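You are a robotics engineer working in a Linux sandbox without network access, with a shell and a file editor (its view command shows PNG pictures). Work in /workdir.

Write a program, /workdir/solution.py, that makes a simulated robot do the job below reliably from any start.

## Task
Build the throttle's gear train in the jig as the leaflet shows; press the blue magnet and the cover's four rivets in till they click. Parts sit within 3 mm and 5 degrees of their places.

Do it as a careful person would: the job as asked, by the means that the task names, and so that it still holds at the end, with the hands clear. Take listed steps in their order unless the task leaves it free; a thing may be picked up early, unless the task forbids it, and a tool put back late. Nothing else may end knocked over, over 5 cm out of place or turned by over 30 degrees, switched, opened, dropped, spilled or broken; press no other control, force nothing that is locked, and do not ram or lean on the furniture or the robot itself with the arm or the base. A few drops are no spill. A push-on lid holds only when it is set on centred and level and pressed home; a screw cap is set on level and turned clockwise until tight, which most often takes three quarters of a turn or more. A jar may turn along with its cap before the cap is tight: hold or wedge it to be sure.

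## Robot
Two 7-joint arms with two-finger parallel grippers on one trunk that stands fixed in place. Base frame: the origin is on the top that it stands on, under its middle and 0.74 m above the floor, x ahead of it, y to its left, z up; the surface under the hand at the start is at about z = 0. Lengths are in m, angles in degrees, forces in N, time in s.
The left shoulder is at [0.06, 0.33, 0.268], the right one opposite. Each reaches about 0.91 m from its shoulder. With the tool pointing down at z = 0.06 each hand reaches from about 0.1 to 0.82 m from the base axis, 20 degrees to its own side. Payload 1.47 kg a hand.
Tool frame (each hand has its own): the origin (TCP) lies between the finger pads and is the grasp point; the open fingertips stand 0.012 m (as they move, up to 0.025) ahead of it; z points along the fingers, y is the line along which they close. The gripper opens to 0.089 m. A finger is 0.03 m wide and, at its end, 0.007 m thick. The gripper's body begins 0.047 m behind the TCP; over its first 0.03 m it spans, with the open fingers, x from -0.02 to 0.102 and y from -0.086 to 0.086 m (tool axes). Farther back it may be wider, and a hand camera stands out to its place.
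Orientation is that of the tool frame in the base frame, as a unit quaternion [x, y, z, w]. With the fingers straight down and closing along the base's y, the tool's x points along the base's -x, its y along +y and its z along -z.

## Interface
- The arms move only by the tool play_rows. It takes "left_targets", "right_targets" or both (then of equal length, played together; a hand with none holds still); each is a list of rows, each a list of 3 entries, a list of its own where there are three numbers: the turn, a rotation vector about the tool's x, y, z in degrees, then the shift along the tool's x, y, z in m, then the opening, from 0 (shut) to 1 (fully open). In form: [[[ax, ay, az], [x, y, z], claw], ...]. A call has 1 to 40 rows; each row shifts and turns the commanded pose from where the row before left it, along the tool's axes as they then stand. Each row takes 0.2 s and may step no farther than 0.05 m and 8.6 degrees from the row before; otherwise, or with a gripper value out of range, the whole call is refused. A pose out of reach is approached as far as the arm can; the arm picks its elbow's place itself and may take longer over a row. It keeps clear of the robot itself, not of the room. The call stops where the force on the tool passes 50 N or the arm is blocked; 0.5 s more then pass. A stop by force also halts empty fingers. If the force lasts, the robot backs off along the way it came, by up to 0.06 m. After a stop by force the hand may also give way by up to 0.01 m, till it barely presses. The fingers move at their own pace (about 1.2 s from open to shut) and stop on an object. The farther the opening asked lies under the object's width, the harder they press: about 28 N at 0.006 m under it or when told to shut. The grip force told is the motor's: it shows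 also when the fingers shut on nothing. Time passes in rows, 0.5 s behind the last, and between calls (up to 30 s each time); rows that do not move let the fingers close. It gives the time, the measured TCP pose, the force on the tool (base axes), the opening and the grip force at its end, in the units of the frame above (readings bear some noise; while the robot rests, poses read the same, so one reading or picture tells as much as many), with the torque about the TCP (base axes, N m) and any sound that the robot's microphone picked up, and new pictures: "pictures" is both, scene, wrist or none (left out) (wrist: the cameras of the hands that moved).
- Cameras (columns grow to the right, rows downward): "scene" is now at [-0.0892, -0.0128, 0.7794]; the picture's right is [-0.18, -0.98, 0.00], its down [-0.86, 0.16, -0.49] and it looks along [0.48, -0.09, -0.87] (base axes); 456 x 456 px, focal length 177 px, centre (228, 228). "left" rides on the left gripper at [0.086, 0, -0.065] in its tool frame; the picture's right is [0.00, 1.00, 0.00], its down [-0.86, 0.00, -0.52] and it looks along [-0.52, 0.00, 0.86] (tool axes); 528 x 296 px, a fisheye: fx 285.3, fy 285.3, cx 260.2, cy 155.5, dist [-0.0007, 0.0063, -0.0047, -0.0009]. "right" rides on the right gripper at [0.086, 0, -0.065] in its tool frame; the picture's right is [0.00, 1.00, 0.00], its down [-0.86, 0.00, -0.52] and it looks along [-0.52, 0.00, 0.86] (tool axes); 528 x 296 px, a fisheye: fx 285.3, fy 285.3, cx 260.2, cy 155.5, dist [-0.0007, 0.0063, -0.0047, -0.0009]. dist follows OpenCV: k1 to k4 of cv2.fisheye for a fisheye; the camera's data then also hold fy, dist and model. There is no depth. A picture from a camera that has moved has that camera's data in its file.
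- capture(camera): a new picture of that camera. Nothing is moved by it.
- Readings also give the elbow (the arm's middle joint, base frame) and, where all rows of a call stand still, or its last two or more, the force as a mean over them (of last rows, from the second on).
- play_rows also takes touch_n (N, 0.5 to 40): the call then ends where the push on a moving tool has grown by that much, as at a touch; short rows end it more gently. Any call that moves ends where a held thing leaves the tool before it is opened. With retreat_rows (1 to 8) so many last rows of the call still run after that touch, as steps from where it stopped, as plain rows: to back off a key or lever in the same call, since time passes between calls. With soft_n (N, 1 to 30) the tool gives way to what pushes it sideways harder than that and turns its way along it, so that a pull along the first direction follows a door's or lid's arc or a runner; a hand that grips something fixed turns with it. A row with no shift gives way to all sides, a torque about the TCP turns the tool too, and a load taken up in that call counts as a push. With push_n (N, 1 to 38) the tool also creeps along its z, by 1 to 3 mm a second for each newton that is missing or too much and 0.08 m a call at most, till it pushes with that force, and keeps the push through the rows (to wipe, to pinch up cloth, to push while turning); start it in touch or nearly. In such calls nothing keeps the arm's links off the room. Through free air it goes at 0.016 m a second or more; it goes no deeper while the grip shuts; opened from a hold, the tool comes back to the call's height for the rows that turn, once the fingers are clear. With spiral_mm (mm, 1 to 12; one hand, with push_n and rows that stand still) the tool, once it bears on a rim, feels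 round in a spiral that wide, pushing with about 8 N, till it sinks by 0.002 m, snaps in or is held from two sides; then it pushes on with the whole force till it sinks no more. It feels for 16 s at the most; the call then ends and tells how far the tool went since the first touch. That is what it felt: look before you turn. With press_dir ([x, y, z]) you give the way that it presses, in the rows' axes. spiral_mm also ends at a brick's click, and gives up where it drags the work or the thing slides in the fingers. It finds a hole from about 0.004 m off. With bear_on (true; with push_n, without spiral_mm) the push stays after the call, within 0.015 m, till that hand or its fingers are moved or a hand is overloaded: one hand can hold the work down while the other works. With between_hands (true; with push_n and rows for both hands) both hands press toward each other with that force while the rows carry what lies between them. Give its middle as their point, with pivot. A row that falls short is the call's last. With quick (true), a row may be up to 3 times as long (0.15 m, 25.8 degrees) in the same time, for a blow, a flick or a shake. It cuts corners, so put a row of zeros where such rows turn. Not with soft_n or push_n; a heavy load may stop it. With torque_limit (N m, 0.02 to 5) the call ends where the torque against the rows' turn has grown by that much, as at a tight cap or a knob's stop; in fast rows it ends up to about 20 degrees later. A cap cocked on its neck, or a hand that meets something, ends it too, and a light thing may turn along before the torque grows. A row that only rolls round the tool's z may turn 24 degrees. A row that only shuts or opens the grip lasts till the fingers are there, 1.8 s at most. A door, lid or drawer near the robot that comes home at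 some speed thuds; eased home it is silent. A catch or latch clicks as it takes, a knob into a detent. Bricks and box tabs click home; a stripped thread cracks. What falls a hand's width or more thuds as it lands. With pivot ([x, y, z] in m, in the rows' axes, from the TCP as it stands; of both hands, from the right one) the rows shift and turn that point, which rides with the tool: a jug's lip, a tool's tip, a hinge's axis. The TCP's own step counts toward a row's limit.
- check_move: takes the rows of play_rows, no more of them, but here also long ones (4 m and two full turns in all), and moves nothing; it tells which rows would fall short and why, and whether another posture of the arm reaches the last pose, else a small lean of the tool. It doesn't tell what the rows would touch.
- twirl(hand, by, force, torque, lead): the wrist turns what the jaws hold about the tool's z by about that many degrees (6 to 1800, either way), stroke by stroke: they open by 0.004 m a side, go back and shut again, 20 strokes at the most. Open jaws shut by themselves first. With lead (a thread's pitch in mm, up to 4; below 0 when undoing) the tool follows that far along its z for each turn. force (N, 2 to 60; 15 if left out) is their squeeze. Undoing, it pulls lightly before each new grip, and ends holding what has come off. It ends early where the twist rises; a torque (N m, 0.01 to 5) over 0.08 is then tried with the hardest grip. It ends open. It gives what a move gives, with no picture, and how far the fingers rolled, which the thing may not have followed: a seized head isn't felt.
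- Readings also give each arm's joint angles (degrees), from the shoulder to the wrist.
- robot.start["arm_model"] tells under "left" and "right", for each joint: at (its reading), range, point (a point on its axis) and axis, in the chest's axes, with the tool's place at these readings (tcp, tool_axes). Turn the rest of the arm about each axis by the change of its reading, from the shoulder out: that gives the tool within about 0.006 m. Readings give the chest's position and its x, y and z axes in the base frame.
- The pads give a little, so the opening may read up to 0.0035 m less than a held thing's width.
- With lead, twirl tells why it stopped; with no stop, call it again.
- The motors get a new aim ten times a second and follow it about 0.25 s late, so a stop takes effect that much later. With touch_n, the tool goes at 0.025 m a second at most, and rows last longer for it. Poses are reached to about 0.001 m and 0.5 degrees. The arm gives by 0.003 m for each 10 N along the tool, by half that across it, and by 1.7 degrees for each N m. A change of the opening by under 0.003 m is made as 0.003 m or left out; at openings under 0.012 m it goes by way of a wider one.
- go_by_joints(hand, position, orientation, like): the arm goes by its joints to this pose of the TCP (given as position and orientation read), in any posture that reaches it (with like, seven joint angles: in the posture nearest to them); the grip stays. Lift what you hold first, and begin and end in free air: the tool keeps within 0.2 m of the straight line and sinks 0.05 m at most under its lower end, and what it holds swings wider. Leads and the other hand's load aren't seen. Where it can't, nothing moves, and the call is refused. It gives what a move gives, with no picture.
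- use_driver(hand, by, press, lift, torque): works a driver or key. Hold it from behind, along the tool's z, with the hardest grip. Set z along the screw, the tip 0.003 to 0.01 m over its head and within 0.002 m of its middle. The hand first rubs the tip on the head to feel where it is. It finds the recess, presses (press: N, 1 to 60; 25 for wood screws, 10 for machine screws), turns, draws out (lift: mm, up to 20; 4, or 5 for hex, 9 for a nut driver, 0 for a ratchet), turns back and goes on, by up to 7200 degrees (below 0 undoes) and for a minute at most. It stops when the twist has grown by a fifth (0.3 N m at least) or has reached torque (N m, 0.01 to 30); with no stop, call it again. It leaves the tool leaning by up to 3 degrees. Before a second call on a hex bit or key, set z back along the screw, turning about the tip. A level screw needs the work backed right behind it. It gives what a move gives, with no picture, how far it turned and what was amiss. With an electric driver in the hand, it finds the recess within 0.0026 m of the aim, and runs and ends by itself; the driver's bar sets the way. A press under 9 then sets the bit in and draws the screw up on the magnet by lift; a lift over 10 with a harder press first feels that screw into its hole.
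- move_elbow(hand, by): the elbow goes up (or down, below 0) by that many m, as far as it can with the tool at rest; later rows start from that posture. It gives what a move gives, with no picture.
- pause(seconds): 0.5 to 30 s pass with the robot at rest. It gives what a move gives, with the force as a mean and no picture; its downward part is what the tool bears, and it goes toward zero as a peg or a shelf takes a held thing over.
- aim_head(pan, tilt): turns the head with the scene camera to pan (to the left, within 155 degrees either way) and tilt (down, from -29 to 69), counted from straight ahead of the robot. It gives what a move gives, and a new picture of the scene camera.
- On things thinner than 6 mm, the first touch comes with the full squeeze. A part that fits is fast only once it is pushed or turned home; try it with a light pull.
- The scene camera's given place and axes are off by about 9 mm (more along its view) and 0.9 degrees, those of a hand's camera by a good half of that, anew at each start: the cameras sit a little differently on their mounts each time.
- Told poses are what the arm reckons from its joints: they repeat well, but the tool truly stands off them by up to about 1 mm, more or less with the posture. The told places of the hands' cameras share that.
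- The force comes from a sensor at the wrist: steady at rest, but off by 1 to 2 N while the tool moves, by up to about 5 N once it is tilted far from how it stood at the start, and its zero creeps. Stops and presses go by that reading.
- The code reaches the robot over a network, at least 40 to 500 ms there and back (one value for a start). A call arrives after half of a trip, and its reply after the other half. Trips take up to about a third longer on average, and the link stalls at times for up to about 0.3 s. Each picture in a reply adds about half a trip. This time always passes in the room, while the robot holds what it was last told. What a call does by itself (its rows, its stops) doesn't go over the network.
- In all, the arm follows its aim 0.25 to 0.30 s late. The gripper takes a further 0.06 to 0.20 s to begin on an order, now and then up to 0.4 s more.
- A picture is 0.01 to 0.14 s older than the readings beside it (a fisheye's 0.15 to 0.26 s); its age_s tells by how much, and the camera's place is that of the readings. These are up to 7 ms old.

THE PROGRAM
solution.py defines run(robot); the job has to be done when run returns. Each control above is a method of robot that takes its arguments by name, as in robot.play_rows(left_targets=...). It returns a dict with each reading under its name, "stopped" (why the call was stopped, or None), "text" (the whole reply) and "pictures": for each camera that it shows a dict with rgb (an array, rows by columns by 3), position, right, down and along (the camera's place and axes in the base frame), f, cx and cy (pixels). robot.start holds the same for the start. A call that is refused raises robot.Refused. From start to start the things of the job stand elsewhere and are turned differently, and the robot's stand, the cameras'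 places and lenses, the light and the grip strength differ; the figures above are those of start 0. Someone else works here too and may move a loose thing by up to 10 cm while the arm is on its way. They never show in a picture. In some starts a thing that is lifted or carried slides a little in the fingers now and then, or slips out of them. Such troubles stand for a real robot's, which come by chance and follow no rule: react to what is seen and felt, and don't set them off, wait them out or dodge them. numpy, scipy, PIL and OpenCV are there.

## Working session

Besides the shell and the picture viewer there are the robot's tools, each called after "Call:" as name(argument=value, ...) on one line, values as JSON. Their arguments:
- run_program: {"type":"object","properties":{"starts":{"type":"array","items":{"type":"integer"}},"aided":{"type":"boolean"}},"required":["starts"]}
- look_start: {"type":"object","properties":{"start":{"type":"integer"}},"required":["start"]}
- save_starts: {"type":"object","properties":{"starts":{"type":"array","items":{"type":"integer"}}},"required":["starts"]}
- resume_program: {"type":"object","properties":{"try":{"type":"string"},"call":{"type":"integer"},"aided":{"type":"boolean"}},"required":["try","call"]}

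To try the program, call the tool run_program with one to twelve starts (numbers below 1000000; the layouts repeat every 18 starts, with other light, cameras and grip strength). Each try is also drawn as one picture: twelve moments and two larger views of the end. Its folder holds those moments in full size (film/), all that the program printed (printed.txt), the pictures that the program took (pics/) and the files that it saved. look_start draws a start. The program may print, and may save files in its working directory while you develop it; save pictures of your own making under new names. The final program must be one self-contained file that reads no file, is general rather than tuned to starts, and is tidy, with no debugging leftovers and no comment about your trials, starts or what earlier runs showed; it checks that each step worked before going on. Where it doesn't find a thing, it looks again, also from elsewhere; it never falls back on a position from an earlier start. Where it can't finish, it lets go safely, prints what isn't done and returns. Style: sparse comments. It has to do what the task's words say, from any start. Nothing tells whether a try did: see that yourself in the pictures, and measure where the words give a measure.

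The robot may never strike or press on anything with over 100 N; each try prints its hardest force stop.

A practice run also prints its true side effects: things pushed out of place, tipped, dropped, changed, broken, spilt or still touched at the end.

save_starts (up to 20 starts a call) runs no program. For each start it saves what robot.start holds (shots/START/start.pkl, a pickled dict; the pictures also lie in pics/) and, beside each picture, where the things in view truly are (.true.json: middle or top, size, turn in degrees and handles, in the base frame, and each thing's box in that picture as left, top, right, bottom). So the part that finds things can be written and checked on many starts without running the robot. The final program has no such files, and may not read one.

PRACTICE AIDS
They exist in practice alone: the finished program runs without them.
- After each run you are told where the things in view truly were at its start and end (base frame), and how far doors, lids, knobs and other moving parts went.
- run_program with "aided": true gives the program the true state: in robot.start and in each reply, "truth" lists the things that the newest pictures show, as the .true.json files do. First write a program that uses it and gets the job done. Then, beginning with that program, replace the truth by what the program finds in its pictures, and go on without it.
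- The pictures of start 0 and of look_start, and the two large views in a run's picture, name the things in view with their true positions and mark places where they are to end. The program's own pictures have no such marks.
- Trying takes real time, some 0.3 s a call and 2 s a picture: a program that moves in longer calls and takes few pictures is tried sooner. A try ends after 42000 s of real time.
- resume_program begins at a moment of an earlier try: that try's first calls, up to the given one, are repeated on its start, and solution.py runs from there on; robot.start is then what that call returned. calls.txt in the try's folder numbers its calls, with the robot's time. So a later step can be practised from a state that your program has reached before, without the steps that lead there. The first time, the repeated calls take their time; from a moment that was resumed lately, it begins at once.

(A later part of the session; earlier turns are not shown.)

```bash
cd /workdir && cat src/e_vision.py src/f_survey.py
```

```text
# ---------------------------------------------------------------- seeing the parts

def ramp(x, middle, span):
    return np.clip(0.5 + (x - middle) / span, 0, 1).astype(np.float32)


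def shades(view):
    """For each colour of the job, how much each pixel shows it; the mat sets the white balance."""
    if view.shades is None:
        r, g, b = view.rgb.astype(np.float32).transpose(2, 0, 1)
        mat = (b > 1.3 * r) & (g > 1.1 * r) & (b > g) & (b < 1.7 * g) & (g > 25)
        gain = [48, 76, 96] / np.median(view.rgb[mat], 0) if mat.mean() > 0.03 else 1
        colour = cv2.GaussianBlur((view.rgb * gain).astype(np.float32), (0, 0), 0.6)
        r, g, b = colour.transpose(2, 0, 1)
        warmth = (r - b) / (r + b + 20)
        core = cv2.GaussianBlur(colour * np.maximum(r - b, 0.1)[..., None] ** 2, (0, 0), 1.3)
        hue = (core[..., 1] - core[..., 2]) / np.maximum(core[..., 0] - core[..., 2], 1e-6)
        neutral = ramp(warmth, -0.15, 0.16) * (1 - ramp(warmth, 0.15, 0.15))
        view.shades = {
            'red': ramp(warmth, 0.25, 0.4) * (hue < 0.13),
            'orange': ramp(warmth, 0.3, 0.4) * ramp(r, 60, 40) * (hue >= 0.13) * (hue < 0.54),
            'brass': ramp((r + g - 2 * b) / (r + g + 2 * b + 60), 0.11, 0.12) * ramp(b, 115, -30) * (hue >= 0.54),
            'blue': ramp((b - 1.2 * g - 0.3 * r) / (b + 25), 0.1, 0.22),
            'white': ramp(np.minimum(r, b), 105, 70) * neutral,
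            'ivory': ramp(warmth, -0.1, 0.14) * ramp(warmth, 0.17, -0.1) * ramp(g, 40, 24),
            'grey': neutral * ramp(g, 40, 24),
            'black': ramp(75 - b - 1.5 * np.abs(b - r), 5, 36),
            'mat': 1 - ramp(warmth, -0.13, 0.14),
        }
    return view.shades


def fill(image, uv, value, scale=1):
    corners = np.rint(((np.clip(uv, -3000, 3000) + 0.5) * scale - 0.5) * 16).astype(np.int32)
    cv2.fillConvexPoly(image, cv2.convexHull(corners), value, cv2.LINE_8, 4)


def silhouette(view, prisms, grow=0.0):
    """The pixels that the prisms cover."""
    mask = np.zeros(view.grey.shape, np.uint8)
    around = np.round(ring((0, 0, 0), 1, 16)[1], 9)
    for frame, size in prisms:
        rim = np.sign(around) * size[:3] + around * (size[3] + grow)
        points = frame @ np.vstack([rim + UP * f * (size[2] + grow) for f in np.linspace(-1, 1, 5)])
        ahead = unit(points - view.eye) @ view.told.axis > 0.05
        if ahead.sum() > 2:
            fill(mask, view.project(points[ahead]), 1)
    return mask > 0


def finger_mask(view):
    near = silhouette(view, placed(view.tool, finger_prisms(view.width)), 3 * MM)
    dark = cv2.dilate((shades(view)['black'] > 0.5).astype(np.uint8), np.ones((3, 3))) > 0
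    return near & dark


class Sighting:
    """The piece of a picture around a part, to be compared with drawings of that part."""

    def __init__(self, view, part, pose, solids, margin=8 * MM):
        self.view, self.part = view, part
        outline = pose @ part.outline()
        uv = view.project(outline)
        self.pixel = norm(outline.mean(0) - view.eye) / view.focal[0]
        self.low = np.clip(uv.min(0) - margin / self.pixel - 3, 0, view.size - 4).astype(int)
        high = np.clip(uv.max(0) + margin / self.pixel + 4, self.low + 4, view.size).astype(int)
        box = np.s_[self.low[1]:high[1], self.low[0]:high[0]]
        self.seen = np.dstack([shades(view)[colour][box] for colour in part.colours])
        probes = 0.85 * outline + 0.15 * outline.mean(0)
        middle = unit(outline.mean(0) - view.eye)
        solids = [(frame, size) for frame, size in solids
                  if norm(np.cross(frame.p - view.eye, middle)) < norm(size[:3]) + size[3] + 0.12]
        front = [solid for solid in solids if hidden([solid], view.eye, probes[::3]).any()]
        covered = silhouette(view, front, MM)[box]
        if part.lowest(pose) > 8 * MM and covered.any():
            near = outline[~hidden(placed(pose, part.shape), view.eye, outline)]
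            pixels = np.argwhere(covered)[:, ::-1] + self.low
            depth = np.linalg.norm(near - view.eye, axis=1)[cKDTree(view.project(near)).query(pixels)[1]]
            covered[covered] = hidden(front, view.eye, view.eye + view.rays(pixels) * (depth[:, None] - 2 * MM))
        weight = 1.0 - (covered | finger_mask(view)[box])
        behind = silhouette(view, solids, 1.5 * MM)[box] | (view.rays(np.mgrid[box][::-1].transpose(1, 2, 0))[..., 2] > -0.3)
        self.weight = np.dstack([weight * (1 - 0.8 * behind * (colour in PLAIN)) for colour in part.colours])
        self.weight = self.weight.astype(np.float32)
        self.scale = 4 if weight.size < 6000 else 3 if weight.size < 20000 else 2
        self.share = float(view.inside(uv).mean() * self.mean(self.weight[..., :1], self.draw(pose).max(2, keepdims=True)))

    @staticmethod
    def mean(values, weights):
        return (values * weights).sum() / (weights.sum() + 1e-6)

    def draw(self, pose):
        h, w, n = self.seen.shape
        image = np.zeros((h * self.scale, w * self.scale, n), np.uint8)
        faces = self.part.faces(pose.inv() @ self.view.eye, pose.R[2])
        uv = self.view.project(pose @ np.vstack([face[0] for face in faces])) - self.low
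        for (_, colour, amount), corners in zip(faces, np.split(uv, np.cumsum([len(face[0]) for face in faces]))):
            if colour == 'through':
                ends = [cv2.convexHull(end.astype(np.float32)) for end in np.split(corners, 2)]
                area, corners = cv2.intersectConvexConvex(*ends)
                if area <= 0:
                    continue
            fill(image, corners.reshape(-1, 2), [255 * amount * (c == colour) for c in self.part.colours], self.scale)
        return cv2.resize(image, (w, h), interpolation=cv2.INTER_AREA).reshape(h, w, n) / np.float32(255)

    def residual(self, pose, blur):
        stride = max(1, int(blur * 1.3))
        return cv2.GaussianBlur((self.draw(pose) - self.seen) * self.weight, (0, 0), blur)[::stride, ::stride].ravel()

    def likeness(self, pose):
        """Overlap and total of drawing and picture near the part."""
        drawn = cv2.GaussianBlur(self.draw(pose), (0, 0), 0.8).reshape(self.seen.shape)
        near = cv2.dilate((drawn.max(2) > 0.1).astype(np.uint8), np.ones((3, 3)), iterations=int(3 * MM / self.pixel) + 1)
        w = self.weight ** 2 * near[..., None]
        return np.array([2 * (w * drawn * self.seen).sum(), (w * (drawn ** 2 + self.seen ** 2)).sum() + 4])

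    def slide(self, pose, reach):
        """The pose shifted along the bench to where it matches best, and that match."""
        drawn, w = self.draw(pose), self.weight ** 2
        k = int(reach / self.pixel) + 1

        def correlate(a, b):
            return cv2.matchTemplate(cv2.copyMakeBorder(a, k, k, k, k, cv2.BORDER_CONSTANT), b, cv2.TM_CCORR)

        score = 2 * correlate(w * self.seen, drawn) - correlate(w, drawn ** 2)
        row, column = np.unravel_index(score.argmax(), score.shape)
        middle = pose @ self.part.middle
        shift = self.view.on_level(self.view.project(middle) + [column - k, row - k], middle[2]) - middle
        return float(score.max()), pose.moved(shift)


def likeness(sightings, pose):
    overlap, total = sum(s.likeness(pose) for s in sightings)
    return overlap / total


def fit(sightings, vary, spreads, blurs=(2.0, 0.9)):
    """The best pose of the family vary(x), where x is in mm or degrees and expected within spreads."""
    x, prior = np.zeros(len(spreads)), 1 / np.array(spreads, float)
    for blur in blurs:
        def residual(x):
            pose = vary(x)
            return np.concatenate([s.residual(pose, blur) for s in sightings] + [x * prior])

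        r = residual(x)
        for _ in range(7):
            J = np.stack([(residual(x + d) - residual(x - d)) / 0.8 for d in 0.4 * np.eye(len(x))], 1)
            step = np.linalg.solve(J.T @ J, -J.T @ r)
            trials = [(residual(x + f * step), x + f * step) for f in (2.2, 1, 0.4)]
            better, moved = min(trials, key=lambda trial: trial[0] @ trial[0])
            if better @ better >= r @ r:
                break
            r, x, change = better, moved, np.abs(moved - x).max()
            if change < 0.05 * blur:
                break
    return vary(x)


def nudged(part, pose, x, y, yaw=0.0, tilt=0.0, lift=0.0):
    """The pose shifted, turned and tipped about the part's middle, at the same height over the bench."""
    across = np.cross(UP, pose.axis) if abs(pose.axis[2]) < 0.999 else pose.R[:, 1]
    new = pose.turned(turn(UP, yaw) @ turn(across, tilt), pose @ part.middle)
    return new.moved(mm(x, y, lift) + UP * (part.lowest(pose) - part.lowest(new)))


def shifted(part, pose, x):
    return pose.turned(Rot.from_rotvec(x[3:], degrees=True).as_matrix(), pose @ part.middle).moved(x[:3] * MM)


def locate(part, views, spot, solids, reach=0.012, floor=0.0):
    """Fits the part to the pictures near a spot; gives the likeness and the pose."""
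    guesses = [pose.moved((spot - pose @ part.middle) * [1, 1, 0] + UP * floor) for pose in part.rests()]
    sightings = [Sighting(view, part, guesses[0], solids, reach + 0.5 * norm(part.middle)) for view in views]
    first = max(sightings, key=lambda s: s.share / s.pixel)
    if first.share < 0.1:
        return 0.0, guesses[0]
    eyes = [view.eye - spot for view, s in zip(views, sightings) if s.share > 0.3]
    stereo = any(angle(a, b) > 18 for a in eyes for b in eyes)
    starts = []
    for _, pose in sorted((first.slide(pose, reach) for pose in guesses), key=lambda pair: -pair[0]):
        alike = [p for p in starts if abs(p.axis[2] - pose.axis[2]) < 0.01]
        if len(alike) < 2 and all(p.angle_to(pose) > 60 for p in alike):
            starts.append(pose)
    rests = [fit(sightings, lambda x: nudged(part, pose, *x), [30, 30, 60], (2.0,)) for pose in starts]
    rests.sort(key=lambda pose: (1 - likeness(sightings, pose)) * (0.75 if part.usual(pose) else 1))
    sightings = [Sighting(view, part, rests[0], solids) for view in views]
    best = fit(sightings, lambda x: nudged(part, rests[0], *x), [30, 30, 60], (0.9,))
    score = likeness(sightings, best)
    if score > 0.4 and stereo:
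        bar = (1 - score) * (0.65 if part.usual(best) and not floor else 1)
        for pose in rests[:1 if score > 0.96 or not part.profile else 5]:
            free = fit(sightings, lambda x: shifted(part, pose, x), [30] * 6)
            odd = part.lowest(free) > 2.5 * MM or angle(free.axis, best.axis) > 7
            if odd and part.lowest(free) > -2 * MM and 1 - likeness(sightings, free) < bar:
                best, score = free, likeness(sightings, free)
                bar = 1 - score
    return score, best
# ---------------------------------------------------------------- finding the parts

SURVEY = [(-130, 290), (90, 330), (100, 60), (-140, -20), (70, -270), (-130, -280)]
WIDER = [(-20, 450), (-20, -450), (-250, 130), (-250, -130), (150, -100), (-20, 170), (-20, -130),
         (220, 400), (220, -400), (-250, 450), (-250, -450)]
# The colour that gives a part away, the height of that patch and its area, in mm.
SIGNS = {'motor': ('brass', 58, 110), 'axle': ('grey', 3, 200), 'spring': ('brass', 6, 350),
         'gear': ('orange', 8, 2400), 'magnet': ('blue', 7, 250), 'idler': ('white', 16, 1200),
         'cover': ('black', 35, 7500), 'rivet': ('red', 7, 240)}


def find_leaflet(cell):
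    """The leaflet's stand, by its lower edge and its corners against the mat."""
    maps = [(view, (1 - 2 * shades(view)['mat']) * ~finger_mask(view) * ~silhouette(view, cell.fixtures['jig']))
            for view in cell.views]
    terms = []
    for length in (0.012, 0.06, 0.13):
        for ys, weight in ((np.arange(-200, 201, 10), 1), ([-205, -195, 195, 205], 0.5), ([-230, -220, 220, 230], -0.5)):
            terms.append((maps, LEAFLET_SLOPE @ np.array([[0, y * MM, length] for y in ys]), weight))
    terms.append((maps, mm(*[(x, y, 0) for x in (-100, -108) for y in range(-200, 201, 10)]), -1.5))
    return match(terms, cell.jig @ flat(0.28, 0), (0.12, 0.25), 0.005, range(-24, 25, 2))


def on_bench(cell, point):
    x, y, _ = (cell.jig.inv() @ point) / MM
    return BENCH[0] < x < BENCH[1] and BENCH[2] < y < BENCH[3] and point[0] > -0.03


def patches(cell, view, part):
    """Where the part's colour shows and no known thing accounts for it."""
    colour, height, area = SIGNS[part.name]
    mask = shades(view)[colour] > (0.3 if colour == 'brass' else 0.5)
    kin = [p for other in cell.parts if other.pose is not None and other is not part
           and (colour in other.colours or colour in PLAIN) for p in other.prisms()]
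    if colour in PLAIN:
        kin += MAST + cell.bases() + cell.fixtures['jig'] + cell.fixtures['racks'] + cell.fixtures['leaflet']
    mask &= ~silhouette(view, kin, 3 * MM) & ~finger_mask(view)
    joined = cv2.dilate(mask.astype(np.uint8), np.ones((3, 3)), iterations=2 * (colour == 'brass'))
    n, labels, stats, centres = cv2.connectedComponentsWithStats(joined)
    sizes, out = np.bincount(labels[mask], minlength=n), []
    supports = cell.supports()
    for size, uv in zip(sizes[1:], centres[1:]):
        if size <= 5:
            continue
        ray = view.on_level(uv, np.arange(130, -1, -2)[:, None] * MM)
        floors = [0.0] + list(ray[distance(supports, ray) < 0, 2][:1])
        for floor in floors:
            point = view.on_level(uv, floor + height * MM)
            ratio = size * (norm(point - view.eye) / view.focal[0] / MM) ** 2 / area
            if 0.15 < ratio < 3 and angle(view.eye - point, UP) < 58 and on_bench(cell, point):
                if not hidden(cell.fixtures['leaflet'], view.eye, point[None])[0]:
                    out.append((point, min(ratio, 1 / ratio)))
    return out


def best_views(cell, views, spot, part, count=3):
    """The nearest pictures that show the spot well."""
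    around, ranked = ring(spot, 0.01, 6)[0], []
    for view in views:
        if view.inside(view.project(spot), 12):
            seen = cell.sight(view, around, view.width, [part]).mean()
            if seen > 0.3:
                ranked.append((norm(view.eye - spot) * (2 - seen) * (1 + angle(view.eye - spot, UP) / 90), view))
    return [view for _, view in sorted(ranked, key=lambda pair: pair[0])[:count]]


def search(cell, part, views):
    """The part's best match in pictures already taken, as (likeness, pose)."""
    groups = []
    for view in views:
        for point, weight in patches(cell, view, part):
            group = next((g for g in groups if norm(g[0] - point) < 0.015 + 0.3 * norm(part.middle)), None)
            if group is None:
                groups.append([point, weight])
            else:
                group[:] = (group[0] * group[1] + point * weight) / (group[1] + weight), group[1] + weight
    found = []
    for spot, _ in sorted(groups, key=lambda g: -g[1])[:5]:
        good = best_views(cell, views, spot, part)
        if good:
            floor = max(0.0, round(spot[2] - SIGNS[part.name][1] * MM, 3))
            score, pose = locate(part, good, spot, cell.solids([part]), 0.012 + 0.6 * norm(part.middle), floor)
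            found.append((score - 0.25 * sum(norm(pose @ part.middle - p) < 0.02 for p in part.decoys), pose))
            if found[-1][0] > 0.85:
                break
    return max(found, key=lambda pair: pair[0], default=(0, None))


def search_all(cell):
    for part in cell.parts:
        if part.missing:
            score, pose = search(cell, part, cell.views)
            if score > 0.55:
                part.pose = pose


def review(cell, view):
    """Follows a loose part that has been shoved, and forgets the place of one that is gone."""
    for part in cell.parts:
        if part.pose is None or part.fitted or part.racked:
            continue
        middle, reach = part.pose @ part.middle, np.abs(part.outline()[:, 0]).max()
        if norm(middle - view.eye) < 0.45 and angle(view.eye - middle, UP) < 55:
            sighting = Sighting(view, part, part.pose, cell.solids([part]), reach + 3 * MM)
            if sighting.share > 0.6 and view.inside(view.project(middle), 20):
                pose = sighting.slide(part.pose, reach)[1]
                score = likeness([sighting], pose)
                if score < 0.35:
                    print(f'the {part.name} is no longer where it was')
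                    part.lose(middle)
                elif score > 0.7 and norm(pose.p - part.pose.p) > 8 * MM:
                    note('shoved', part.name, round(score, 2), np.round((pose.p - part.pose.p) / MM), versus(cell, part, pose))
                    part.pose = pose


def seek(cell, spots, wanted):
    """Looks at one spot after the other till the wanted parts are found."""
    for spot in spots:
        if not any(part.missing for part in wanted):
            break
        try:
            review(cell, cell.look_at(spot, 0.38, (0, 15, 30), avoid=[view.eye for view in cell.views]))
        except Trouble:
            continue
        search_all(cell)
    for part in wanted:
        part.sought = True


def find_lost(cell, needed):
    """Looks once for each part that has gone missing, and again for the one that is needed now."""
    needed.sought = False
    for part in cell.parts:
        if part.missing and not part.sought:
            near = [part.last_seen * [1, 1, 0] + mm(x, y, 0) for x, y in ((0, 0), (0, 0), (-90, 0), (90, 0))
                    if part.last_seen is not None]
            cell.views = []
            seek(cell, near + [cell.jig @ mm(x, y, 0) for x, y in SURVEY + WIDER], [part])
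    if needed.missing:
        needed.decoys = ()
        raise Trouble(f'the {needed.name} is nowhere to be seen')


def survey(cell):
    cell.fixtures['racks'] = placed(cell.jig, HOLDER + RACK)
    cell.parts = [Cover()] + [Part(name) for name in ['gear', 'idler', 'magnet', 'spring', 'motor', 'axle'] + 4 * ['rivet']]
    axle = cell.part('axle')
    axle.pose, axle.racked = cell.jig @ Pose(AXLE_STAND), True
    for spots in (SURVEY, WIDER):
        for x, y in spots:
            try:
                cell.look_at(cell.jig @ mm(x, y, 0), 0.41, (0, 15))
            except Trouble as trouble:
                print('survey:', trouble)
        score, leaflet = find_leaflet(cell)
        if score > 4:
            break
    else:
        raise Trouble('the leaflet was not found')
    cell.fixtures['leaflet'] = placed(leaflet, LEAFLET)
    search_all(cell)
    seek(cell, [cell.jig @ mm(x, y, 0) for x, y in WIDER + SURVEY], cell.parts)
    cell.unseen = []
```

```bash
cd /workdir && cat src/g_grips.py src/i_job.py
```

```text
# ---------------------------------------------------------------- choosing a grip

# Sections of a part's profile that the fingers may hold, with a cost for each.
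HOLDS = {'motor': {2: 0}, 'axle': {0: 0}, 'spring': {0: 0}, 'gear': {1: 0, 0: 6}, 'magnet': {0: 0},
         'idler': {2: 0, 1: 6, 0: 6}, 'rivet': {1: 0, 0: 6}}
# Tilts at which a part may be put down to be taken anew, the best first.
LAYS = {'motor': (0, 90), 'axle': (90, 0), 'spring': (0,), 'gear': (0, 25, 45), 'magnet': (0, 90),
        'idler': (0, 42, 60, 75), 'rivet': (90,), 'cover': (0,)}
SPINS = range(0, 360, 15)
HOVER = 0.045


class Grip:
    """The tool's pose in the part's frame, and the turns about the part's axis at which to try it."""

    def __init__(self, tool, width, cost, spins):
        self.tool, self.width, self.cost, self.spins = tool, width, cost, spins
        self.name = (round(width / MM), round(angle(tool.axis, -UP) / 15))


def levelled(pose):
    """The same pose of a round part, spun so that its y is level."""
    y = unit(np.cross(UP, pose.axis)) if abs(pose.axis[2]) < 0.9999 else pose.R[:, 1]
    return Pose(pose.p, np.array([np.cross(y, pose.axis), y, pose.axis]).T)


def side_grip(part, section, pitch, pose):
    """The best place for the pads on a section, clear of the part's wider sections and the bench."""
    z0, z1, radius, _ = part.profile[section]
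    R, width = tool_axes(0, pitch), 2 * radius * MM
    depths = (4, 7) if radius > 5 else (1.6, 4, 7)
    z, across, depth = (v.ravel() for v in np.meshgrid(np.arange(z0 + 1, z1, 0.5), np.arange(-13, 13.1), depths))
    tips = (np.outer(z, UP) - np.outer(across, R[:, 0]) + np.outer(depth, R[:, 2]))
    line = np.outer(np.arange(z0 + 0.25, z1, 0.5), UP)
    touch = []
    for error in np.array([-1, 1]) * (0.5 + 0.8 * abs(pose.axis[2])):
        on_pad = (line + [error, 0, 0] - tips[:, None]) @ R
        touch.append(0.5 * ((np.abs(on_pad[..., 0]) < 14.5) & (on_pad[..., 2] < -0.3) & (on_pad[..., 2] > -30)).sum(1))
    touch = np.minimum(*touch)
    edge = np.array([(x, y * radius, -back) for x in np.linspace(-15, 15, 11) for y in (-1, 1) for back in (0, 8, 20)])
    points = (tips[:, None] + edge @ R.T) * MM
    broader = [solid for solid, other in zip(part.shape, part.profile) if other[2] > radius + 1]
    room = np.minimum(distance(broader, points), (pose @ points)[..., 2]).min(1)
    want = min(z1 - z0 - 1, 9 if part.name != 'axle' else 21)
    score = np.minimum(touch, want) + 0.12 * points[..., 2].min(1) / MM - 0.02 * np.abs(across)
    score += 0.6 * np.minimum(room / MM, 2)
    score[(room < 0.9 * MM) | (touch < min(0.45 * want, 4))] = -np.inf
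    best = score.argmax()
    if np.isfinite(score[best]):
        return Pose(tips[best] * MM - R[:, 2] * tip_reach(width), R), width, 4 * max(0, 1 - touch[best] / want)


def rough_grips(part, lying):
    """Grips askew across the whole of a lying part, which are good enough to move it."""
    points, out = lying @ part.outline(), []
    for yaw in heading(lying.axis) + np.array([-130, -110, -90, -70, -50, 50, 70, 90, 110, 130]):
        ahead, closing = turn(UP, yaw).T[:2]
        across = points @ closing
        ends = np.array([points[np.abs(across - end) < 0.3 * MM].mean(0) for end in (across.min(), across.max())])
        width, middle = np.ptp(across), ends.mean(0)
        skew = angle(ends[1] - ends[0], closing)
        for pitch in range(-60, 46, 15) if skew < 27 and width < 0.075 else ():
            R = tool_axes(yaw, pitch)
            height = max(part.lowest(lying) + 1.7 * MM, middle[2] - 9 * MM) + 15 * MM * abs(R[2, 0])
            tips = middle + UP * (height - middle[2]) + np.outer(np.arange(-20, 21) * MM, ahead)
            on_pad = (ends - tips[:, None]) @ R
            margin = np.minimum(15 * MM - np.abs(on_pad[..., 0]), -on_pad[..., 2]).min(1)
            good = np.flatnonzero(margin > min(3 * MM, margin.max() - 0.1 * MM))
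            for k in {good[0], good[-1]} if margin.max() > 1.4 * MM else ():
                tool = lying.inv() @ Pose(tips[k] - R[:, 2] * tip_reach(width), R)
                out.append(Grip(tool, width, 12 + (pitch / 50) ** 2 + skew / 10 - margin[k] / (3 * MM), [0]))
    return out


def grips(part, lying):
    """The ways to hold the part when it lies like that, the best first."""
    out = []
    if not part.profile:
        for yaw, width, cost in ((0, 34, 0.7), (90, 19, 0), (180, 34, 0.7), (270, 19, 0)):
            for pitch in (0, -15, 15, -30, 30):
                R = tool_axes(yaw, pitch)
                tool = Pose(mm(0, PLUG_Y, 54 + abs(pitch) / 7) - R[:, 2] * tip_reach(width * MM), R)
                out.append(Grip(tool, width * MM, cost + abs(pitch) / 9, [0]))
        return sorted(out, key=lambda grip: grip.cost)
    upright = abs(lying.axis[2]) > 0.985
    for section, cost in HOLDS[part.name].items():
        for pitch in range(-165, 181, 15):
            for side in (0,) if upright else (0, 180):
                pose = lying @ flat(0, 0, side)
                slant = angle(pose.R @ tool_axes(0, pitch)[:, 2], -UP)
                found = side_grip(part, section, pitch, pose) if slant < 78 else None
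                if found:
                    spins = SPINS if upright else [side + k for k in (0, -10, 10, -20, 20, -45, 45, -70, 70)]
                    awkward = (slant / 50) ** 2 + (min(abs(pitch), 90) / 50) ** 2 + 1.2 * (pitch != 0)
                    out.append(Grip(*found[:2], cost + found[2] + awkward, spins))
    if abs(lying.axis[2]) < 0.45:
        out += rough_grips(part, lying)
    return sorted(out, key=lambda grip: grip.cost)


def wider(width, margin):
    return min(max(width + 2 * margin * MM, 0.013), FULL_OPEN)


class Station:
    """A tool pose with the arm, the way and the posture from which to come down to it."""

    def __init__(self, cost, index, arm, tool, way, posture, opening):
        self.cost, self.index, self.arm, self.tool = cost, index, arm, tool
        self.way, self.posture, self.opening = way, posture, opening


def stations(cell, part, tools, costs, width, openings, rise, arms, aslant=False, least=1.2 * MM):
    """For each arm the best of these tool poses that it can come down to, from above or along the fingers."""
    tries = [(k, UP) for k, tool in enumerate(tools) if tool.axis[2] < 0.05]
    tries += [(k, unit(0.2 * UP - tools[k].axis)) for k, _ in tries if aslant and tools[k].axis[2] > -0.94]
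    options = []
    for n, opening in enumerate(openings):
        room = np.full(len(tries), 0.02)
        for f, size in ((0, opening), (0, width + MM), (0.3, opening), (0.6, opening), (1, opening)):
            free = np.flatnonzero(room > least)
            if len(free):
                poses = [tools[tries[i][0]].moved(tries[i][1] * f * rise) for i in free]
                room[free] = np.minimum(room[free], cell.hand_room(poses, size, [part]))
        for (k, way), gap in zip(tries, room):
            if gap > least:
                cost = 0.6 * n + 3 * max(0, 1 - gap / (5 * MM)) ** 2 + 4 * (tools[k].axis[2] > -0.2) + 0.5 * (way is not UP)
                options.append((costs[k] + cost, k, way, opening))
        tries = [option for option, gap in zip(tries, room) if gap < 3 * MM]
    best = []
    for arm in arms if options else ():
        ranked = cell.ranked(arm, [tools[option[1]] for option in options], [option[0] for option in options])[:16]
        if ranked:
            hovers = [tools[options[i][1]].moved(options[i][2] * rise) for _, i, _ in ranked]
            high, strain = arm.chain.solve(hovers, [q for _, _, q in ranked], 16)
            room = cell.arm_room(arm, high, cell.parking(cell.other(arm)))
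            total = np.where(room > 0, [cost for cost, _, _ in ranked] + 0.3 * strain, np.inf)
            if np.isfinite(total.min()):
                _, k, way, opening = options[ranked[total.argmin()][1]]
                best.append(Station(total.min(), k, arm, tools[k], way, high[total.argmin()], opening))
    return sorted(best, key=lambda station: station.cost)


def put_stations(cell, part, tool, width, targets, rise, arms, least=1.2 * MM):
    return stations(cell, part, [pose @ tool for pose, _ in targets], [cost for _, cost in targets],
                    width, [wider(width, 2.5)], rise, arms, least=least)


class Plan:
    def __init__(self, cost, grip, source, spin, pick):
        self.cost, self.grip, self.source, self.spin, self.pick = cost, grip, source, spin, pick


def plan_move(cell, part, sources, targets, rise, most=np.inf):
    """The best arm and grip to bring the part from a source to a target; both are (pose, cost)."""
    best = None
    for grip in grips(part, sources[0][0]):
        if grip.cost > min(best.cost - 0.8 if best else np.inf, most):
            break
        options = [(pose, spin, cost) for pose, cost in sources for spin in grip.spins[:max(1, 24 // len(sources))]]
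        tools = [pose @ flat(0, 0, spin) @ grip.tool for pose, spin, _ in options]
        costs = [option[2] + 8 * tool.R[2, 1] ** 2 + (tool.R[2, 0] < -0.3) * 0.4 for tool, option in zip(tools, options)]
        picks = {pick.arm: pick for pick in stations(
            cell, part, tools, costs, grip.width, [wider(grip.width, 6), wider(grip.width, 2.5)], HOVER,
            cell.arms.values(), aslant=len(sources) == 1 and not part.racked)}
        for put in put_stations(cell, part, grip.tool, grip.width, targets, rise, picks) if picks else ():
            pick = picks[put.arm]
            cost = grip.cost + pick.cost + put.cost + 2 * part.failures.count((put.arm.hand, grip.name))
            if best is None or cost < best.cost:
                best = Plan(cost, grip, *options[pick.index][:2], pick)
    return best


def free_places(cell, part, tilt, count=7):
    """Poses at that tilt on free spots of the bench, with costs that favour room and the middle."""
    spots = plane_grid(flat(0.33, 0, 0, 0.005), 0.18, 0.45, 0.03).reshape(-1, 3)
    spots = spots[[on_bench(cell, spot) for spot in spots]]
    room = np.minimum(*[distance(cell.solids([part]) + cell.bases(), spots + UP * z, reach=0.2) for z in (0, 0.06)])
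    room -= np.linalg.norm(part.outline() - part.middle, axis=1).max()
    costs = 3 * np.maximum(0, 1 - room / 0.07) ** 2 + 100 * (room < 0.012) + (spots[:, 1] / 0.3) ** 2
    costs += (np.maximum(0, 0.22 - spots[:, 0]) / 0.08) ** 2
    out = []
    for _ in range(count):
        k = costs.argmin()
        for yaw in range(0, 360, 30):
            pose = levelled(Pose(R=turn(UP, yaw) @ turn([0, 1, 0], tilt)))
            out.append((pose.moved((spots[k] - pose @ part.middle) * [1, 1, 0] - UP * part.lowest(pose)), costs[k]))
        costs = costs + 100 * (np.linalg.norm(spots - spots[k], axis=1) < 0.07)
    return [(pose, cost) for pose, cost in out if cost < 100]
# ---------------------------------------------------------------- the job

ORDER = ['motor', 'axle', 'spring', 'gear', 'magnet', 'idler', 'cover'] + 4 * ['rivet']


def spun(part, pose):
    return [(pose @ flat(0, 0, spin), 0) for spin in (SPINS if part.profile else [0])]


def lying_over(cell, part):
    """The loose parts that would be swept along if this one were lifted."""
    sweep = np.vstack([part.pose @ (f * part.outline()) + UP * z for f in (1, 0.7) for z in (0.004, 0.01, 0.02)])
    return [other for other in cell.parts if other is not part and not other.fitted and other.pose is not None
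            and (other.pose @ other.middle)[2] > (part.pose @ part.middle)[2] + 2 * MM
            and distance(other.prisms(), sweep).min() < 0]


def plan_relay(cell, part):
    """A move to a free spot of the bench where the part can be taken as its seat demands: (plan, targets)."""
    for tilt in LAYS[part.name]:
        places = free_places(cell, part, tilt)
        for _ in range(3):
            onward = places and plan_move(cell, part, places, *seats(cell, part, cell.jig), most=5.9)
            if not onward:
                break
            targets = spun(part, onward.source) + [(pose, 3) for pose, _ in spun(part, onward.source.moved(UP * 0.009))]
            plan = plan_move(cell, part, [(part.pose, 0)], targets, HOVER)
            if plan:
                return plan, targets
            places = [place for place in places if norm((place[0].p - onward.source.p)[:2]) > 0.04]
        targets = [(pose @ flat(0, 0, spin), cost) for pose, cost in free_places(cell, part, tilt) for spin in (0, 180)]
        plan = targets and plan_move(cell, part, [(part.pose, 0)], targets, HOVER)
        if plan:
            return plan, targets


def lay_anew(cell, part):
    found = plan_relay(cell, part)
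    if found:
        plan, targets = found
        note('relay', part.name, plan.pick.arm.hand, plan.grip.name, round(plan.cost, 1), len(targets), np.round(targets[0][0].p, 2), round(angle(targets[0][0].axis, UP)))
        take(cell, part, plan)
        lay(cell, plan.pick.arm, targets)
        part.relaid += 1
    return bool(found)


def fetch(cell, part):
    """Takes the part in a grip that suits its seat, or does a step toward that; gives the arm that holds it."""
    inspect(cell, part)
    blockers = lying_over(cell, part)
    if not blockers:
        plan = plan_move(cell, part, [(part.pose, 0)], *seats(cell, part, cell.jig), most=5.9)
        if (not plan or plan.cost > 8.5 + 3 * part.relaid) and lay_anew(cell, part):
            return None
        if plan:
            note('plan', plan.pick.arm.hand, plan.grip.name, round(plan.cost, 1), np.round(plan.grip.tool.p / MM, 1), round(plan.pick.opening / MM), np.round(plan.pick.way, 1))
            take(cell, part, plan)
            return plan.pick.arm
        if roll_clear(cell, part):
            return None
        blockers = [other for other in cell.parts if other is not part and not other.fitted and not other.missing
                    and distance(other.prisms(), part.pose @ part.outline()).min() < 0.045]
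    for other in blockers:
        inspect(cell, other)
        if lay_anew(cell, other):
            return None
    raise Trouble(f'no grip was found for the {part.name}')


def recover(cell, wanted=None):
    """Brings the hands clear after a trouble, and gives up a part that has left the fingers."""
    for arm in cell.arms.values():
        arm.aim = arm.pose
        if arm.held and not holds(arm):
            part, arm.held = arm.held, None
            last = arm.pose @ part.grasp
            part.lose(last @ part.middle)
            for seat, _ in seats(cell, part, arm.jig)[0] if part is wanted else ():
                if norm((seat.p - last.p)[:2]) < 6 * MM:
                    set_in(arm, part, arm.jig, arm.jig.inv() @ seat)
            arm.grip(min(FULL_OPEN, arm.width + 0.012))
        if arm.held or cell.hand_room([arm.pose], arm.width)[0] < 0.02:
            lift(cell, arm, straight=arm.held is not None)


def empty_hands(cell):
    for arm in cell.arms.values():
        if arm.held:
            lay(cell, arm, [(pose, cost + 20 * k) for k, tilt in enumerate(LAYS[arm.held.name])
                            for pose, cost in free_places(cell, arm.held, tilt)])


def fit_part(cell, name):
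    part, troubled = cell.part(name), False
    for _ in range(14):
        try:
            if troubled:
                recover(cell, part)
                empty_hands(cell)
            troubled = False
            save_state(cell, name)
            if not part.fitted:
                arm = fetch(cell, part)
                if arm:
                    insert(cell, arm)
            if part.fitted:
                return press(cell, part)
        except Trouble as trouble:
            print(f'{name}: {trouble}')
            troubled = True
    raise Trouble(f'the {name} could not be fitted')


def prepare(cell):
    locate_station(cell)
    for arm in cell.arms.values():
        for left in (2, 1, 0):
            try:
                calibrate_hand(cell, arm)
                break
            except Trouble as trouble:
                print(f'{arm.hand} hand: {trouble}')
                if not left:
                    raise
                recover(cell)
    survey(cell)


def withdraw(cell):
    """Puts down what is still held and takes both hands out of the way."""
    steps = [recover, empty_hands] + [lambda cell, arm=arm: cell.park(arm) for arm in cell.arms.values()]
    for step in 2 * steps if cell.jig else ():
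        try:
            step(cell)
        except Trouble as trouble:
            print('withdrawing:', trouble)


def run(robot):
    cell, to_do = Cell(robot), list(ORDER)
    try:
        prepare(cell)
        while to_do:
            fit_part(cell, to_do[0])
            to_do.pop(0)
        print('The gear train is built; the magnet and all four rivets clicked.')
    except Trouble as trouble:
        print(f'Stopped, as {trouble}. Not fitted: {", ".join(to_do)}.')
    finally:
        withdraw(cell)
```

```bash
cd /workdir && cat src/h_handling.py
```

```text
# ---------------------------------------------------------------- taking and putting

def see_racked(axle, view, near, reach):
    """Finds the dark gap between the axle and its holder; a hole that is dark all through is empty."""
    out = ring((0, 0, 0), 1, 32)[1]
    front = out[out @ unit((view.eye - near) * [1, 1, 0]) > -0.2]
    spots = plane_grid(flat(*near[:2], z=HOLDER_TOP * MM), reach, reach, 0.25 * MM).reshape(-1, 1, 3)
    inner, gap, outer = (view.sample(view.light, spots + front * r * MM).mean(1) for r in (1.2, 3.4, 5.2))
    score = 0.3 * inner + 0.7 * outer - gap
    k = score.argmax()
    note('racked', round(score[k], 2), round(inner[k] - outer[k], 2), versus(CELL[0], axle, flat(*spots[k, 0, :2], z=AXLE_STAND[2])))
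    if score[k] > 0.12 and inner[k] > outer[k] - 0.9:
        axle.pose, axle.racked = flat(*spots[k, 0, :2], z=AXLE_STAND[2]), True
    elif axle.racked:
        axle.lose(near)


def measure(cell, part, views):
    """Fits the part to close pictures, at its place or else where it shows; gives the worse likeness and the pose."""
    spot, floor, solids = part.pose @ part.middle, part.lowest(part.pose), cell.solids([part])
    raised = floor > 8 * MM and distance(cell.supports(), spot[None])[0] < 0.03
    score, pose = locate(part, views, spot, solids, floor=floor * raised)
    if score < 0.87:
        score, pose = max((score, pose), search(cell, part, views), key=lambda pair: pair[0])
    sightings = [Sighting(view, part, pose, solids) for view in views]
    return min([score] + [likeness([s], pose) for s in sightings if s.share > 0.4]), pose


def inspect(cell, part):
    """Measures a loose part from close by and from two sides."""
    for _ in range(4):
        if part.name == 'axle' and (part.racked or part.missing):
            stand = cell.jig @ AXLE_STAND
            see_racked(part, cell.look_at(stand + UP * 0.014, 0.17, (31, 22, 40), without=[part]), stand, 0.011)
        find_lost(cell, part)
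        if part.racked:
            return
        spot, away = part.pose @ part.middle, 0.17 if part.profile else 0.22
        views = [cell.look_at(spot, away, (0, 20, 35), without=[part])]
        views.append(cell.look_at(spot, away, (40, 25, 52, 10), avoid=[views[0].eye], without=[part]))
        score, pose = measure(cell, part, views)
        note('inspect', part.name, round(score, 2), versus(cell, part, pose))
        if score > 0.55:
            part.pose = levelled(pose) if part.profile else pose
            review(cell, views[-1])
            unsought = any(other.missing and not other.sought for other in cell.parts)
            if not unsought and norm(pose @ part.middle - spot) < 0.02:
                return
        else:
            part.lose(spot)
            part.decoys += (spot,)
    raise Trouble(f'the {part.name} could not be measured')


def holds(arm):
    return arm.held is not None and abs(arm.width - arm.held.width) < 2.8 * MM


def check_hold(arm):
    if arm.held and not holds(arm):
        raise Trouble(f'the {arm.held.name} is not between the fingers')


def see_held(cell, arm, view):
    """Measures how far the part has slid between the pads, along a way that was down and that the camera can see."""
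    part, grasp = arm.held, arm.held.grasp
    sight = unit(grasp @ part.middle - CAMERA.p)
    way = min(unit(np.array([part.down, view.tool.R.T @ -UP]) * [1, 0, 1]), key=lambda way: abs(way @ sight))
    sightings = [Sighting(view, part, view.tool @ grasp, cell.solids(), 0.016)]

    def vary(slide):
        return view.tool @ grasp.moved(way * slide * MM)

    start = max((0, 3, 6, 10), key=lambda slide: likeness(sightings, vary(slide)) - 0.003 * slide)
    pose = fit(sightings, lambda x: vary(start + x[0]), [3])
    new, score = view.tool.inv() @ pose, likeness(sightings, pose)
    note('held', view.name, part.name, round(score, 2), round(sightings[0].share, 2), np.round((new.p - grasp.p) / MM, 1), round(abs(way @ sight), 2), 'TRUE', slid(cell, arm))
    if sightings[0].share > 0.3 and score > 0.7 and abs(way @ sight) < 0.85 and norm(new.p - grasp.p) > 1.8 * MM:
        part.grasp = new


def steep(view, point):
    """Tells whether the camera looks down enough to judge how far along the bench the point is."""
    return angle(view.eye - point, UP) < 57


def see_loose(cell, part, view):
    """Checks that the part still lies where it was measured, and measures it anew from the hand's posture."""
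    sighting, rough = Sighting(view, part, part.pose, cell.solids([part]), 0.012), part.pose
    middle = rough @ part.middle
    pose = fit([sighting], lambda x: nudged(part, rough, *x), [1.5, 1.5, 1])
    score, shift = likeness([sighting], pose), pose @ part.middle - middle
    note('hover', part.name, round(score, 2), round(sighting.share, 2), np.round(shift / MM, 2), versus(cell, part, pose), steep(view, middle))
    if sighting.share < 0.3:
        return
    if score < 0.5:
        part.lose(middle)
        raise Trouble(f'the {part.name} is no longer where it was')
    if not steep(view, middle):
        ahead = unit((middle - view.eye) * [1, 1, 0])
        pose = rough.moved(shift - ahead * (shift @ ahead) * (abs(shift @ ahead) < 0.012))
    if score > 0.75 or norm(pose.p - rough.p) > 6 * MM:
        part.pose = pose
    if norm(part.pose @ part.middle - middle) > 6 * MM:
        raise Trouble(f'the {part.name} has moved')


def lift(cell, arm, straight=False):
    """Lifts the hand and what it holds, aslant where something is in the way above."""
    start, sides = arm.aim, np.zeros((3, 3))
    if not straight:
        sides = np.vstack([sides[0], ring(sides[0], 0.045, 12)[0]])
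        q, strain = arm.chain.solve([start.moved(side + UP * HOVER) for side in sides], [arm.joints] * len(sides), 16)
        scores = 0.02 * (np.isfinite(strain) & (cell.arm_room(arm, q) > 0)) + 2 * MM * ~sides.any(1)
        for k, side in enumerate(sides):
            room = cell.tool_room(arm, [start.moved(shift) for shift in np.linspace(UP * 0.01, side + UP * HOVER, 6)[1:]])
            scores[k] += 2 * min(room.min(), 4 * MM) + min(room[-1], 8 * MM)
        sides = sides[np.argsort(-scores)[:3]]
    for side in sides:
        if side.any():
            note('aslant', np.round(side / MM))
            arm.line(start.moved(UP * 0.01), 0.005, touch_n=10)
        if not arm.line(start.moved(side + UP * HOVER), 0.005, touch_n=10)['stopped']:
            return
        check_hold(arm)
        arm.line(start.moved(UP * 0.003), 0.005, touch_n=6)
    raise Trouble('the hand is caught under something')


def take(cell, part, plan):
    arm, grip, pick = plan.pick.arm, plan.grip, plan.pick
    part.failures += ((arm.hand, grip.name),)
    if abs(arm.width - pick.opening) > 2 * MM:
        arm.grip(pick.opening)
    cell.travel(arm, pick.posture)
    if part.racked:
        see_racked(part, cell.look(arm), part.pose.p, 0.005)
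        if part.missing:
            raise Trouble('the axle is no longer in its holder')
    else:
        see_loose(cell, part, cell.look(arm))
    source = part.pose @ flat(0, 0, plan.spin)
    tool = source @ grip.tool
    arm.settle(tool.moved(pick.way * 0.035), MM)
    if arm.line(tool, 0.004, touch_n=6)['stopped']:
        raise Trouble('the fingers met something')
    arm.settle(tool, 0.9 * MM if grip.width > 0.01 else 0.4 * MM, 2)
    arm.grip(max(0.0, grip.width - 8 * MM))
    grasp = arm.pose.inv() @ source
    part.grasp = Pose(grasp.p * [1, 0, 1] + grip.tool.inv().p * [0, 1, 0], grip.tool.R.T)
    arm.held, part.pose, part.width, part.down = part, None, grip.width, tool.R.T @ -UP
    check_hold(arm)
    see_gripped(cell, arm)
    lift(cell, arm, part.racked)
    part.racked = False
    check_hold(arm)
    part.failures = part.failures[:-1]


def see_gripped(cell, arm):
    """Measures where along the pads the part lies; one that is far off is left where it is."""
    part, view = arm.held, cell.look(arm)
    believed = view.tool @ part.grasp
    along = unit(np.cross(view.tool.R[:, 1], UP))
    sightings = [Sighting(view, part, believed, cell.solids(), 0.018)]
    start = max(range(-15, 16, 3), key=lambda x: likeness(sightings, believed.moved(along * x * MM)) - 0.003 * abs(x))
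    pose = fit(sightings, lambda x: believed.moved(along * (start + x[0]) * MM), [30])
    off, score = (pose.p - believed.p) @ along, likeness(sightings, pose)
    note('gripped', view.name, part.name, round(score, 2), round(sightings[0].share, 2), np.round(view.tool.R.T @ along * off / MM, 1), 'TRUE', slid(cell, arm))
    if part.name != 'axle' and score > 0.7 and abs(off) > 2.5 * MM and steep(view, believed @ part.middle):
        part.grasp = view.tool.inv() @ pose
        if abs(off) > 5 * MM:
            let_go(arm, wider(part.width, 4))
            raise Trouble(f'the {part.name} was not gripped as meant')


def see_jig(cell, arm, view):
    """The jig's pose as this picture has it, which cancels the arm's own error in this posture."""
    fitted = [part for part in cell.parts if part.fitted]
    screens = [solid for part in fitted for solid in part.prisms()]
    screens += placed(view.tool, [(frame, size + mm(2, 2, 2, 0)) for frame, size in finger_prisms(view.width)])
    if arm.held:
        screens += placed(view.tool @ arm.held.grasp, arm.held.shape)
    holes = JIG_HOLES[:6 - min(len(fitted), 2)]

    def vary(x):
        return arm.jig @ flat(x[0] * MM, x[1] * MM, x[3], x[2] * MM)

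    def residuals(x):
        return np.r_[((view.project(vary(x) @ points) - uv) * normal).sum(1) * 0.6, x / [2, 2, 0.7, 0.4]]

    x = np.zeros(4)
    for reach in (5, 2):
        points, uv, normal = hole_edges(view, vary(x), holes, reach, lambda p: ~hidden(screens, view.eye, p))
        if len(points) < 20:
            return arm.jig
        x = least_squares(residuals, x, loss='soft_l1', f_scale=0.3).x
    note('jig', len(points), np.round(x, 2), round(float(np.median(np.abs(residuals(x)))) / 0.6, 2))
    return vary(x)


def seats(cell, part, jig):
    """The poses in which the part may be let go in the jig, and the height of the way down to them."""
    spots, entry, release, _ = SEATS[part.name]
    taken = [other.seat for other in cell.parts if other.name == part.name and other.fitted]
    return ([(jig @ Pose(mm(*spot, release)) @ flat(0, 0, spin), 0) for spot in spots if spot not in taken
             for spin in (SPINS if part.profile else [0])], (entry - release + 14) * MM)


def carry(cell, arm, targets, rise):
    """Brings the held part over the best of the targets; gives that target and the opening for letting go."""
    part = arm.held
    found = put_stations(cell, part, part.grasp.inv(), part.width, targets, rise, [arm], least=-1.5 * MM)
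    if not found:
        raise Trouble(f'the {part.name} cannot be put down in this grip')
    cell.travel(arm, found[0].posture)
    check_hold(arm)
    return targets[found[0].index][0], found[0].opening


def let_go(arm, opening):
    part = arm.held
    part.pose, part.grasp, arm.held = arm.pose @ part.grasp, None, None
    arm.grip(opening)


def insert(cell, arm):
    """Lowers the held part into its place in the jig, feeling for the way in where it bears on a rim."""
    part = arm.held
    _, entry, release, home = SEATS[part.name]
    seat, opening = carry(cell, arm, *seats(cell, part, arm.jig))
    seat = arm.jig.inv() @ seat

    def tool_at(height):
        return jig @ seat.moved(mm(0, 0, height - release)) @ part.grasp.inv()

    def foot():
        return (jig.inv() @ (arm.pose @ part.grasp.p))[2] / MM

    for _ in range(2):
        view = cell.look(arm)
        jig = see_jig(cell, arm, view) if part.name != 'rivet' else arm.jig
        see_held(cell, arm, view)
        arm.settle(tool_at(entry + 12))
        if part.name != 'axle' and not arm.line(tool_at(entry + 4), 0.004, touch_n=4)['stopped']:
            arm.settle(tool_at(entry + 4))
        clicks = cell.clicks
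        arm.line(tool_at(release if release > home + 1 else home - 6), 0.0015, touch_n=4)
        note('down', part.name, np.round((jig.inv() @ (arm.pose @ part.grasp.p) - seat.p) / MM, 1))
        for _ in range(2):
            check_hold(arm)
            before = foot()
            if before > release + 2:
                arm.play([arm.row()] * 3, push_n=8, spiral_mm=5, press_dir=(arm.pose.R.T @ -UP).tolist())
                arm.aim = arm.pose
                note('spiral', part.name, np.round((jig.inv() @ (arm.pose @ part.grasp.p) - seat.p) / MM, 1))
            if entry - 5 > before > foot() - 1 > before - 2:
                break
        cell.look(arm); note('in', 'TRUE', slid(cell, arm))
        check_hold(arm)
        if foot() < max(release + 2.5, entry - 5):
            break
        arm.line(arm.aim.moved(UP * (entry + 14 - foot()) * MM), 0.005)
    else:
        raise Trouble(f'the {part.name} did not go in')
    let_go(arm, opening)
    set_in(arm, part, jig, seat)
    part.clicked = cell.clicks > clicks
    lift(cell, arm, straight=True)
    see_seated(cell, part, cell.look(arm))


def set_in(arm, part, jig, seat):
    """Takes the part to be in that seat, which is then checked by touch."""
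    spots, _, release, home = SEATS[part.name]
    part.seat = min(spots, key=lambda spot: norm(mm(*spot) - seat.p[:2]))
    part.pose = jig @ seat.moved(mm(0, 0, home - release))
    part.hand, part.fitted, part.clicked = arm.hand, True, False


def see_seated(cell, part, view):
    """Checks in the picture that the part stands in its place, if it shows against the jig."""
    sighting = Sighting(view, part, part.pose, cell.solids([part]), 0.014)
    score = max(likeness([sighting], part.pose.moved(UP * high * MM)) for high in range(-2, 15, 2))
    note('seated', part.name, round(score, 2), round(sighting.share, 2), truth_in_jig(cell, part.name))
    if sighting.share > 0.5 and score < 0.45:
        part.lose(part.pose @ part.middle)
        raise Trouble(f'the {part.name} is not to be seen in its place')


def lay(cell, arm, targets):
    """Puts the held part down on the bench."""
    part = arm.held
    target, opening = carry(cell, arm, targets, HOVER)
    see_held(cell, arm, cell.look(arm))
    tool = target @ part.grasp.inv()
    arm.settle(tool.moved(UP * 0.015), MM)
    arm.line(tool.moved(-UP * 0.002), 0.002, touch_n=4)
    let_go(arm, opening)
    lift(cell, arm, straight=True)


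def plan_roll(cell, part):
    """How to roll a lying part away from what it lies against: (station, the hand's stroke, the part's shift)."""
    z0, z1, radius, _ = max(part.profile, key=lambda section: (section[2], section[1] - section[0]))
    centre, across = part.pose @ mm(0, 0, (z0 + z1) / 2), unit(np.cross(UP, part.pose.axis))
    around = cell.solids([part]) + cell.bases()
    side = max(across, -across, key=lambda way: distance(around, centre + way * mm(5, 10, 20, 30)[:, None]).sum())
    level, corners = np.cross(UP, side), oblong(0, 0, tip_reach(0) / MM, 15, 6.5)
    options = []
    for skew, slope, lean, yaw in product((-25, 0, 25), (-20, -10, 0, 15), range(-45, 46, 15), range(0, 360, 90)):
        tilt = turn(level, slope)
        edge, normal = tilt @ turn(UP, skew) @ side, tilt @ UP
        R = tilt @ turn(UP, skew) @ turn(side, lean) @ tool_axes(heading(side) + yaw)
        tips, half = corners @ R.T, 5 if yaw % 180 else 13
        middle = tips[tips @ normal < (tips @ normal).min() + 1e-5].mean(0)
        for behind in (-8, -3, 2):
            roll = min(behind + half, 8 if skew else 14) * MM
            touch = centre + normal * radius * MM + level * roll * (edge @ level) / 2
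            if roll > 3 * MM:
                cost = (lean / 50) ** 2 + (slope / 20) ** 2 + abs(skew) / 50 + (0.014 - roll) * 300
                options.append((cost, Pose(touch - edge * behind * MM - middle, R), roll * (side + tilt @ side), roll * side))
    room = cell.hand_room([tool.moved(stroke) for _, tool, stroke, _ in options], 0.0, [part])
    options = [option for option, gap in zip(options, room) if gap > 2 * MM]
    found = stations(cell, part, [option[1] for option in options], [option[0] for option in options],
                     0.0, [0.0], HOVER, cell.arms.values(), aslant=True)
    return found and (found[0], *options[found[0].index][2:])


def roll_clear(cell, part):
    """Rolls a lying part into the open under the shut fingertips."""
    found = part.profile and abs(part.pose.axis[2]) < 0.45 and plan_roll(cell, part)
    if not found:
        return False
    station, stroke, shift = found
    arm, tool = station.arm, station.tool
    note('roll', part.name, arm.hand, np.round(stroke / MM), np.round(tool.axis, 2))
    arm.grip(0)
    cell.travel(arm, station.posture)
    arm.settle(tool.moved(station.way * 0.012), MM)
    if arm.line(tool.moved(-station.way * 0.003), 0.0015, touch_n=3)['stopped']:
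        arm.line(arm.aim.moved(stroke), 0.002, push_n=4, press_dir=(arm.pose.R.T @ -UP).tolist())
        part.pose = part.pose.moved(shift)
    arm.aim = arm.pose
    arm.line(arm.aim.moved(UP * 0.005), 0.0004)
    lift(cell, arm)
    return True


def press(cell, part):
    """Feels that the part is down in its place; a snap fit is pushed on, harder step by step till it clicks."""
    width, level = mm(*FACES.get(part.name, (0, part.height)))
    top = part.pose @ np.r_[part.middle[:2], level] + cell.jig.R @ mm(2.2 * np.sign(part.seat[0]), 0, 0)
    tools = [Pose(top + UP * (tip_reach(width) + MM), tool_axes(heading(cell.jig.R[:, 0]) + yaw)) for yaw in SPINS]
    found = stations(cell, part, tools, np.zeros(len(tools)), width, [width], 0.04, cell.arms.values(), least=0.5 * MM)
    if not found:
        raise Trouble(f'the {part.name} cannot be reached to press it')
    station = min(found, key=lambda station: station.cost + 2 * (station.arm.hand != part.hand))
    arm, tool = station.arm, station.tool

    def high():
        return (arm.pose.p - tool.p)[2] + MM

    arm.grip(width)
    cell.travel(arm, station.posture)
    if not arm.line(tool.moved(UP * 0.018), 0.005, touch_n=4)['stopped']:
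        arm.settle(tool.moved(UP * 0.018), MM)
    rest, clicks = arm.force, cell.clicks
    arm.line(tool.moved(-UP * 0.006), 0.0015, touch_n=4)
    note('press touch', part.name, np.round((arm.pose.p - tool.p) / MM + UP, 1))
    there = -3 * MM < high() < 12 * MM
    for _ in range(20 if there and (part.name in SNAPS or high() > 1.5 * MM) else 0):
        push = arm.force - rest
        if cell.clicks > clicks or push[2] > (44 if part.name in SNAPS and not part.clicked else 10) or norm(arm.force) > 46:
            break
        if arm.line(arm.aim.moved(MM * (push * [0.3, 0.3, 0] - 2.5 * UP)))['stopped']:
            break
    proud = high()
    note('press end', np.round((arm.pose.p - tool.p) / MM + UP, 1), arm.force - rest, cell.clicks - clicks)
    arm.line(tool.moved(UP * 0.04), 0.01)
    cell.look(arm); note('pressed', truth_in_jig(cell, part.name))
    part.clicked |= cell.clicks > clicks
    if proud < -3 * MM:
        part.lose(top)
        raise Trouble(f'the {part.name} is not in its place')
    if proud > 2.5 * MM and not part.clicked:
        part.pose, part.fitted = part.pose.moved(UP * proud), False
        raise Trouble(f'the {part.name} stands too high')
    if part.name in SNAPS and not part.clicked:
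        raise Trouble(f'the {part.name} did not click')
```

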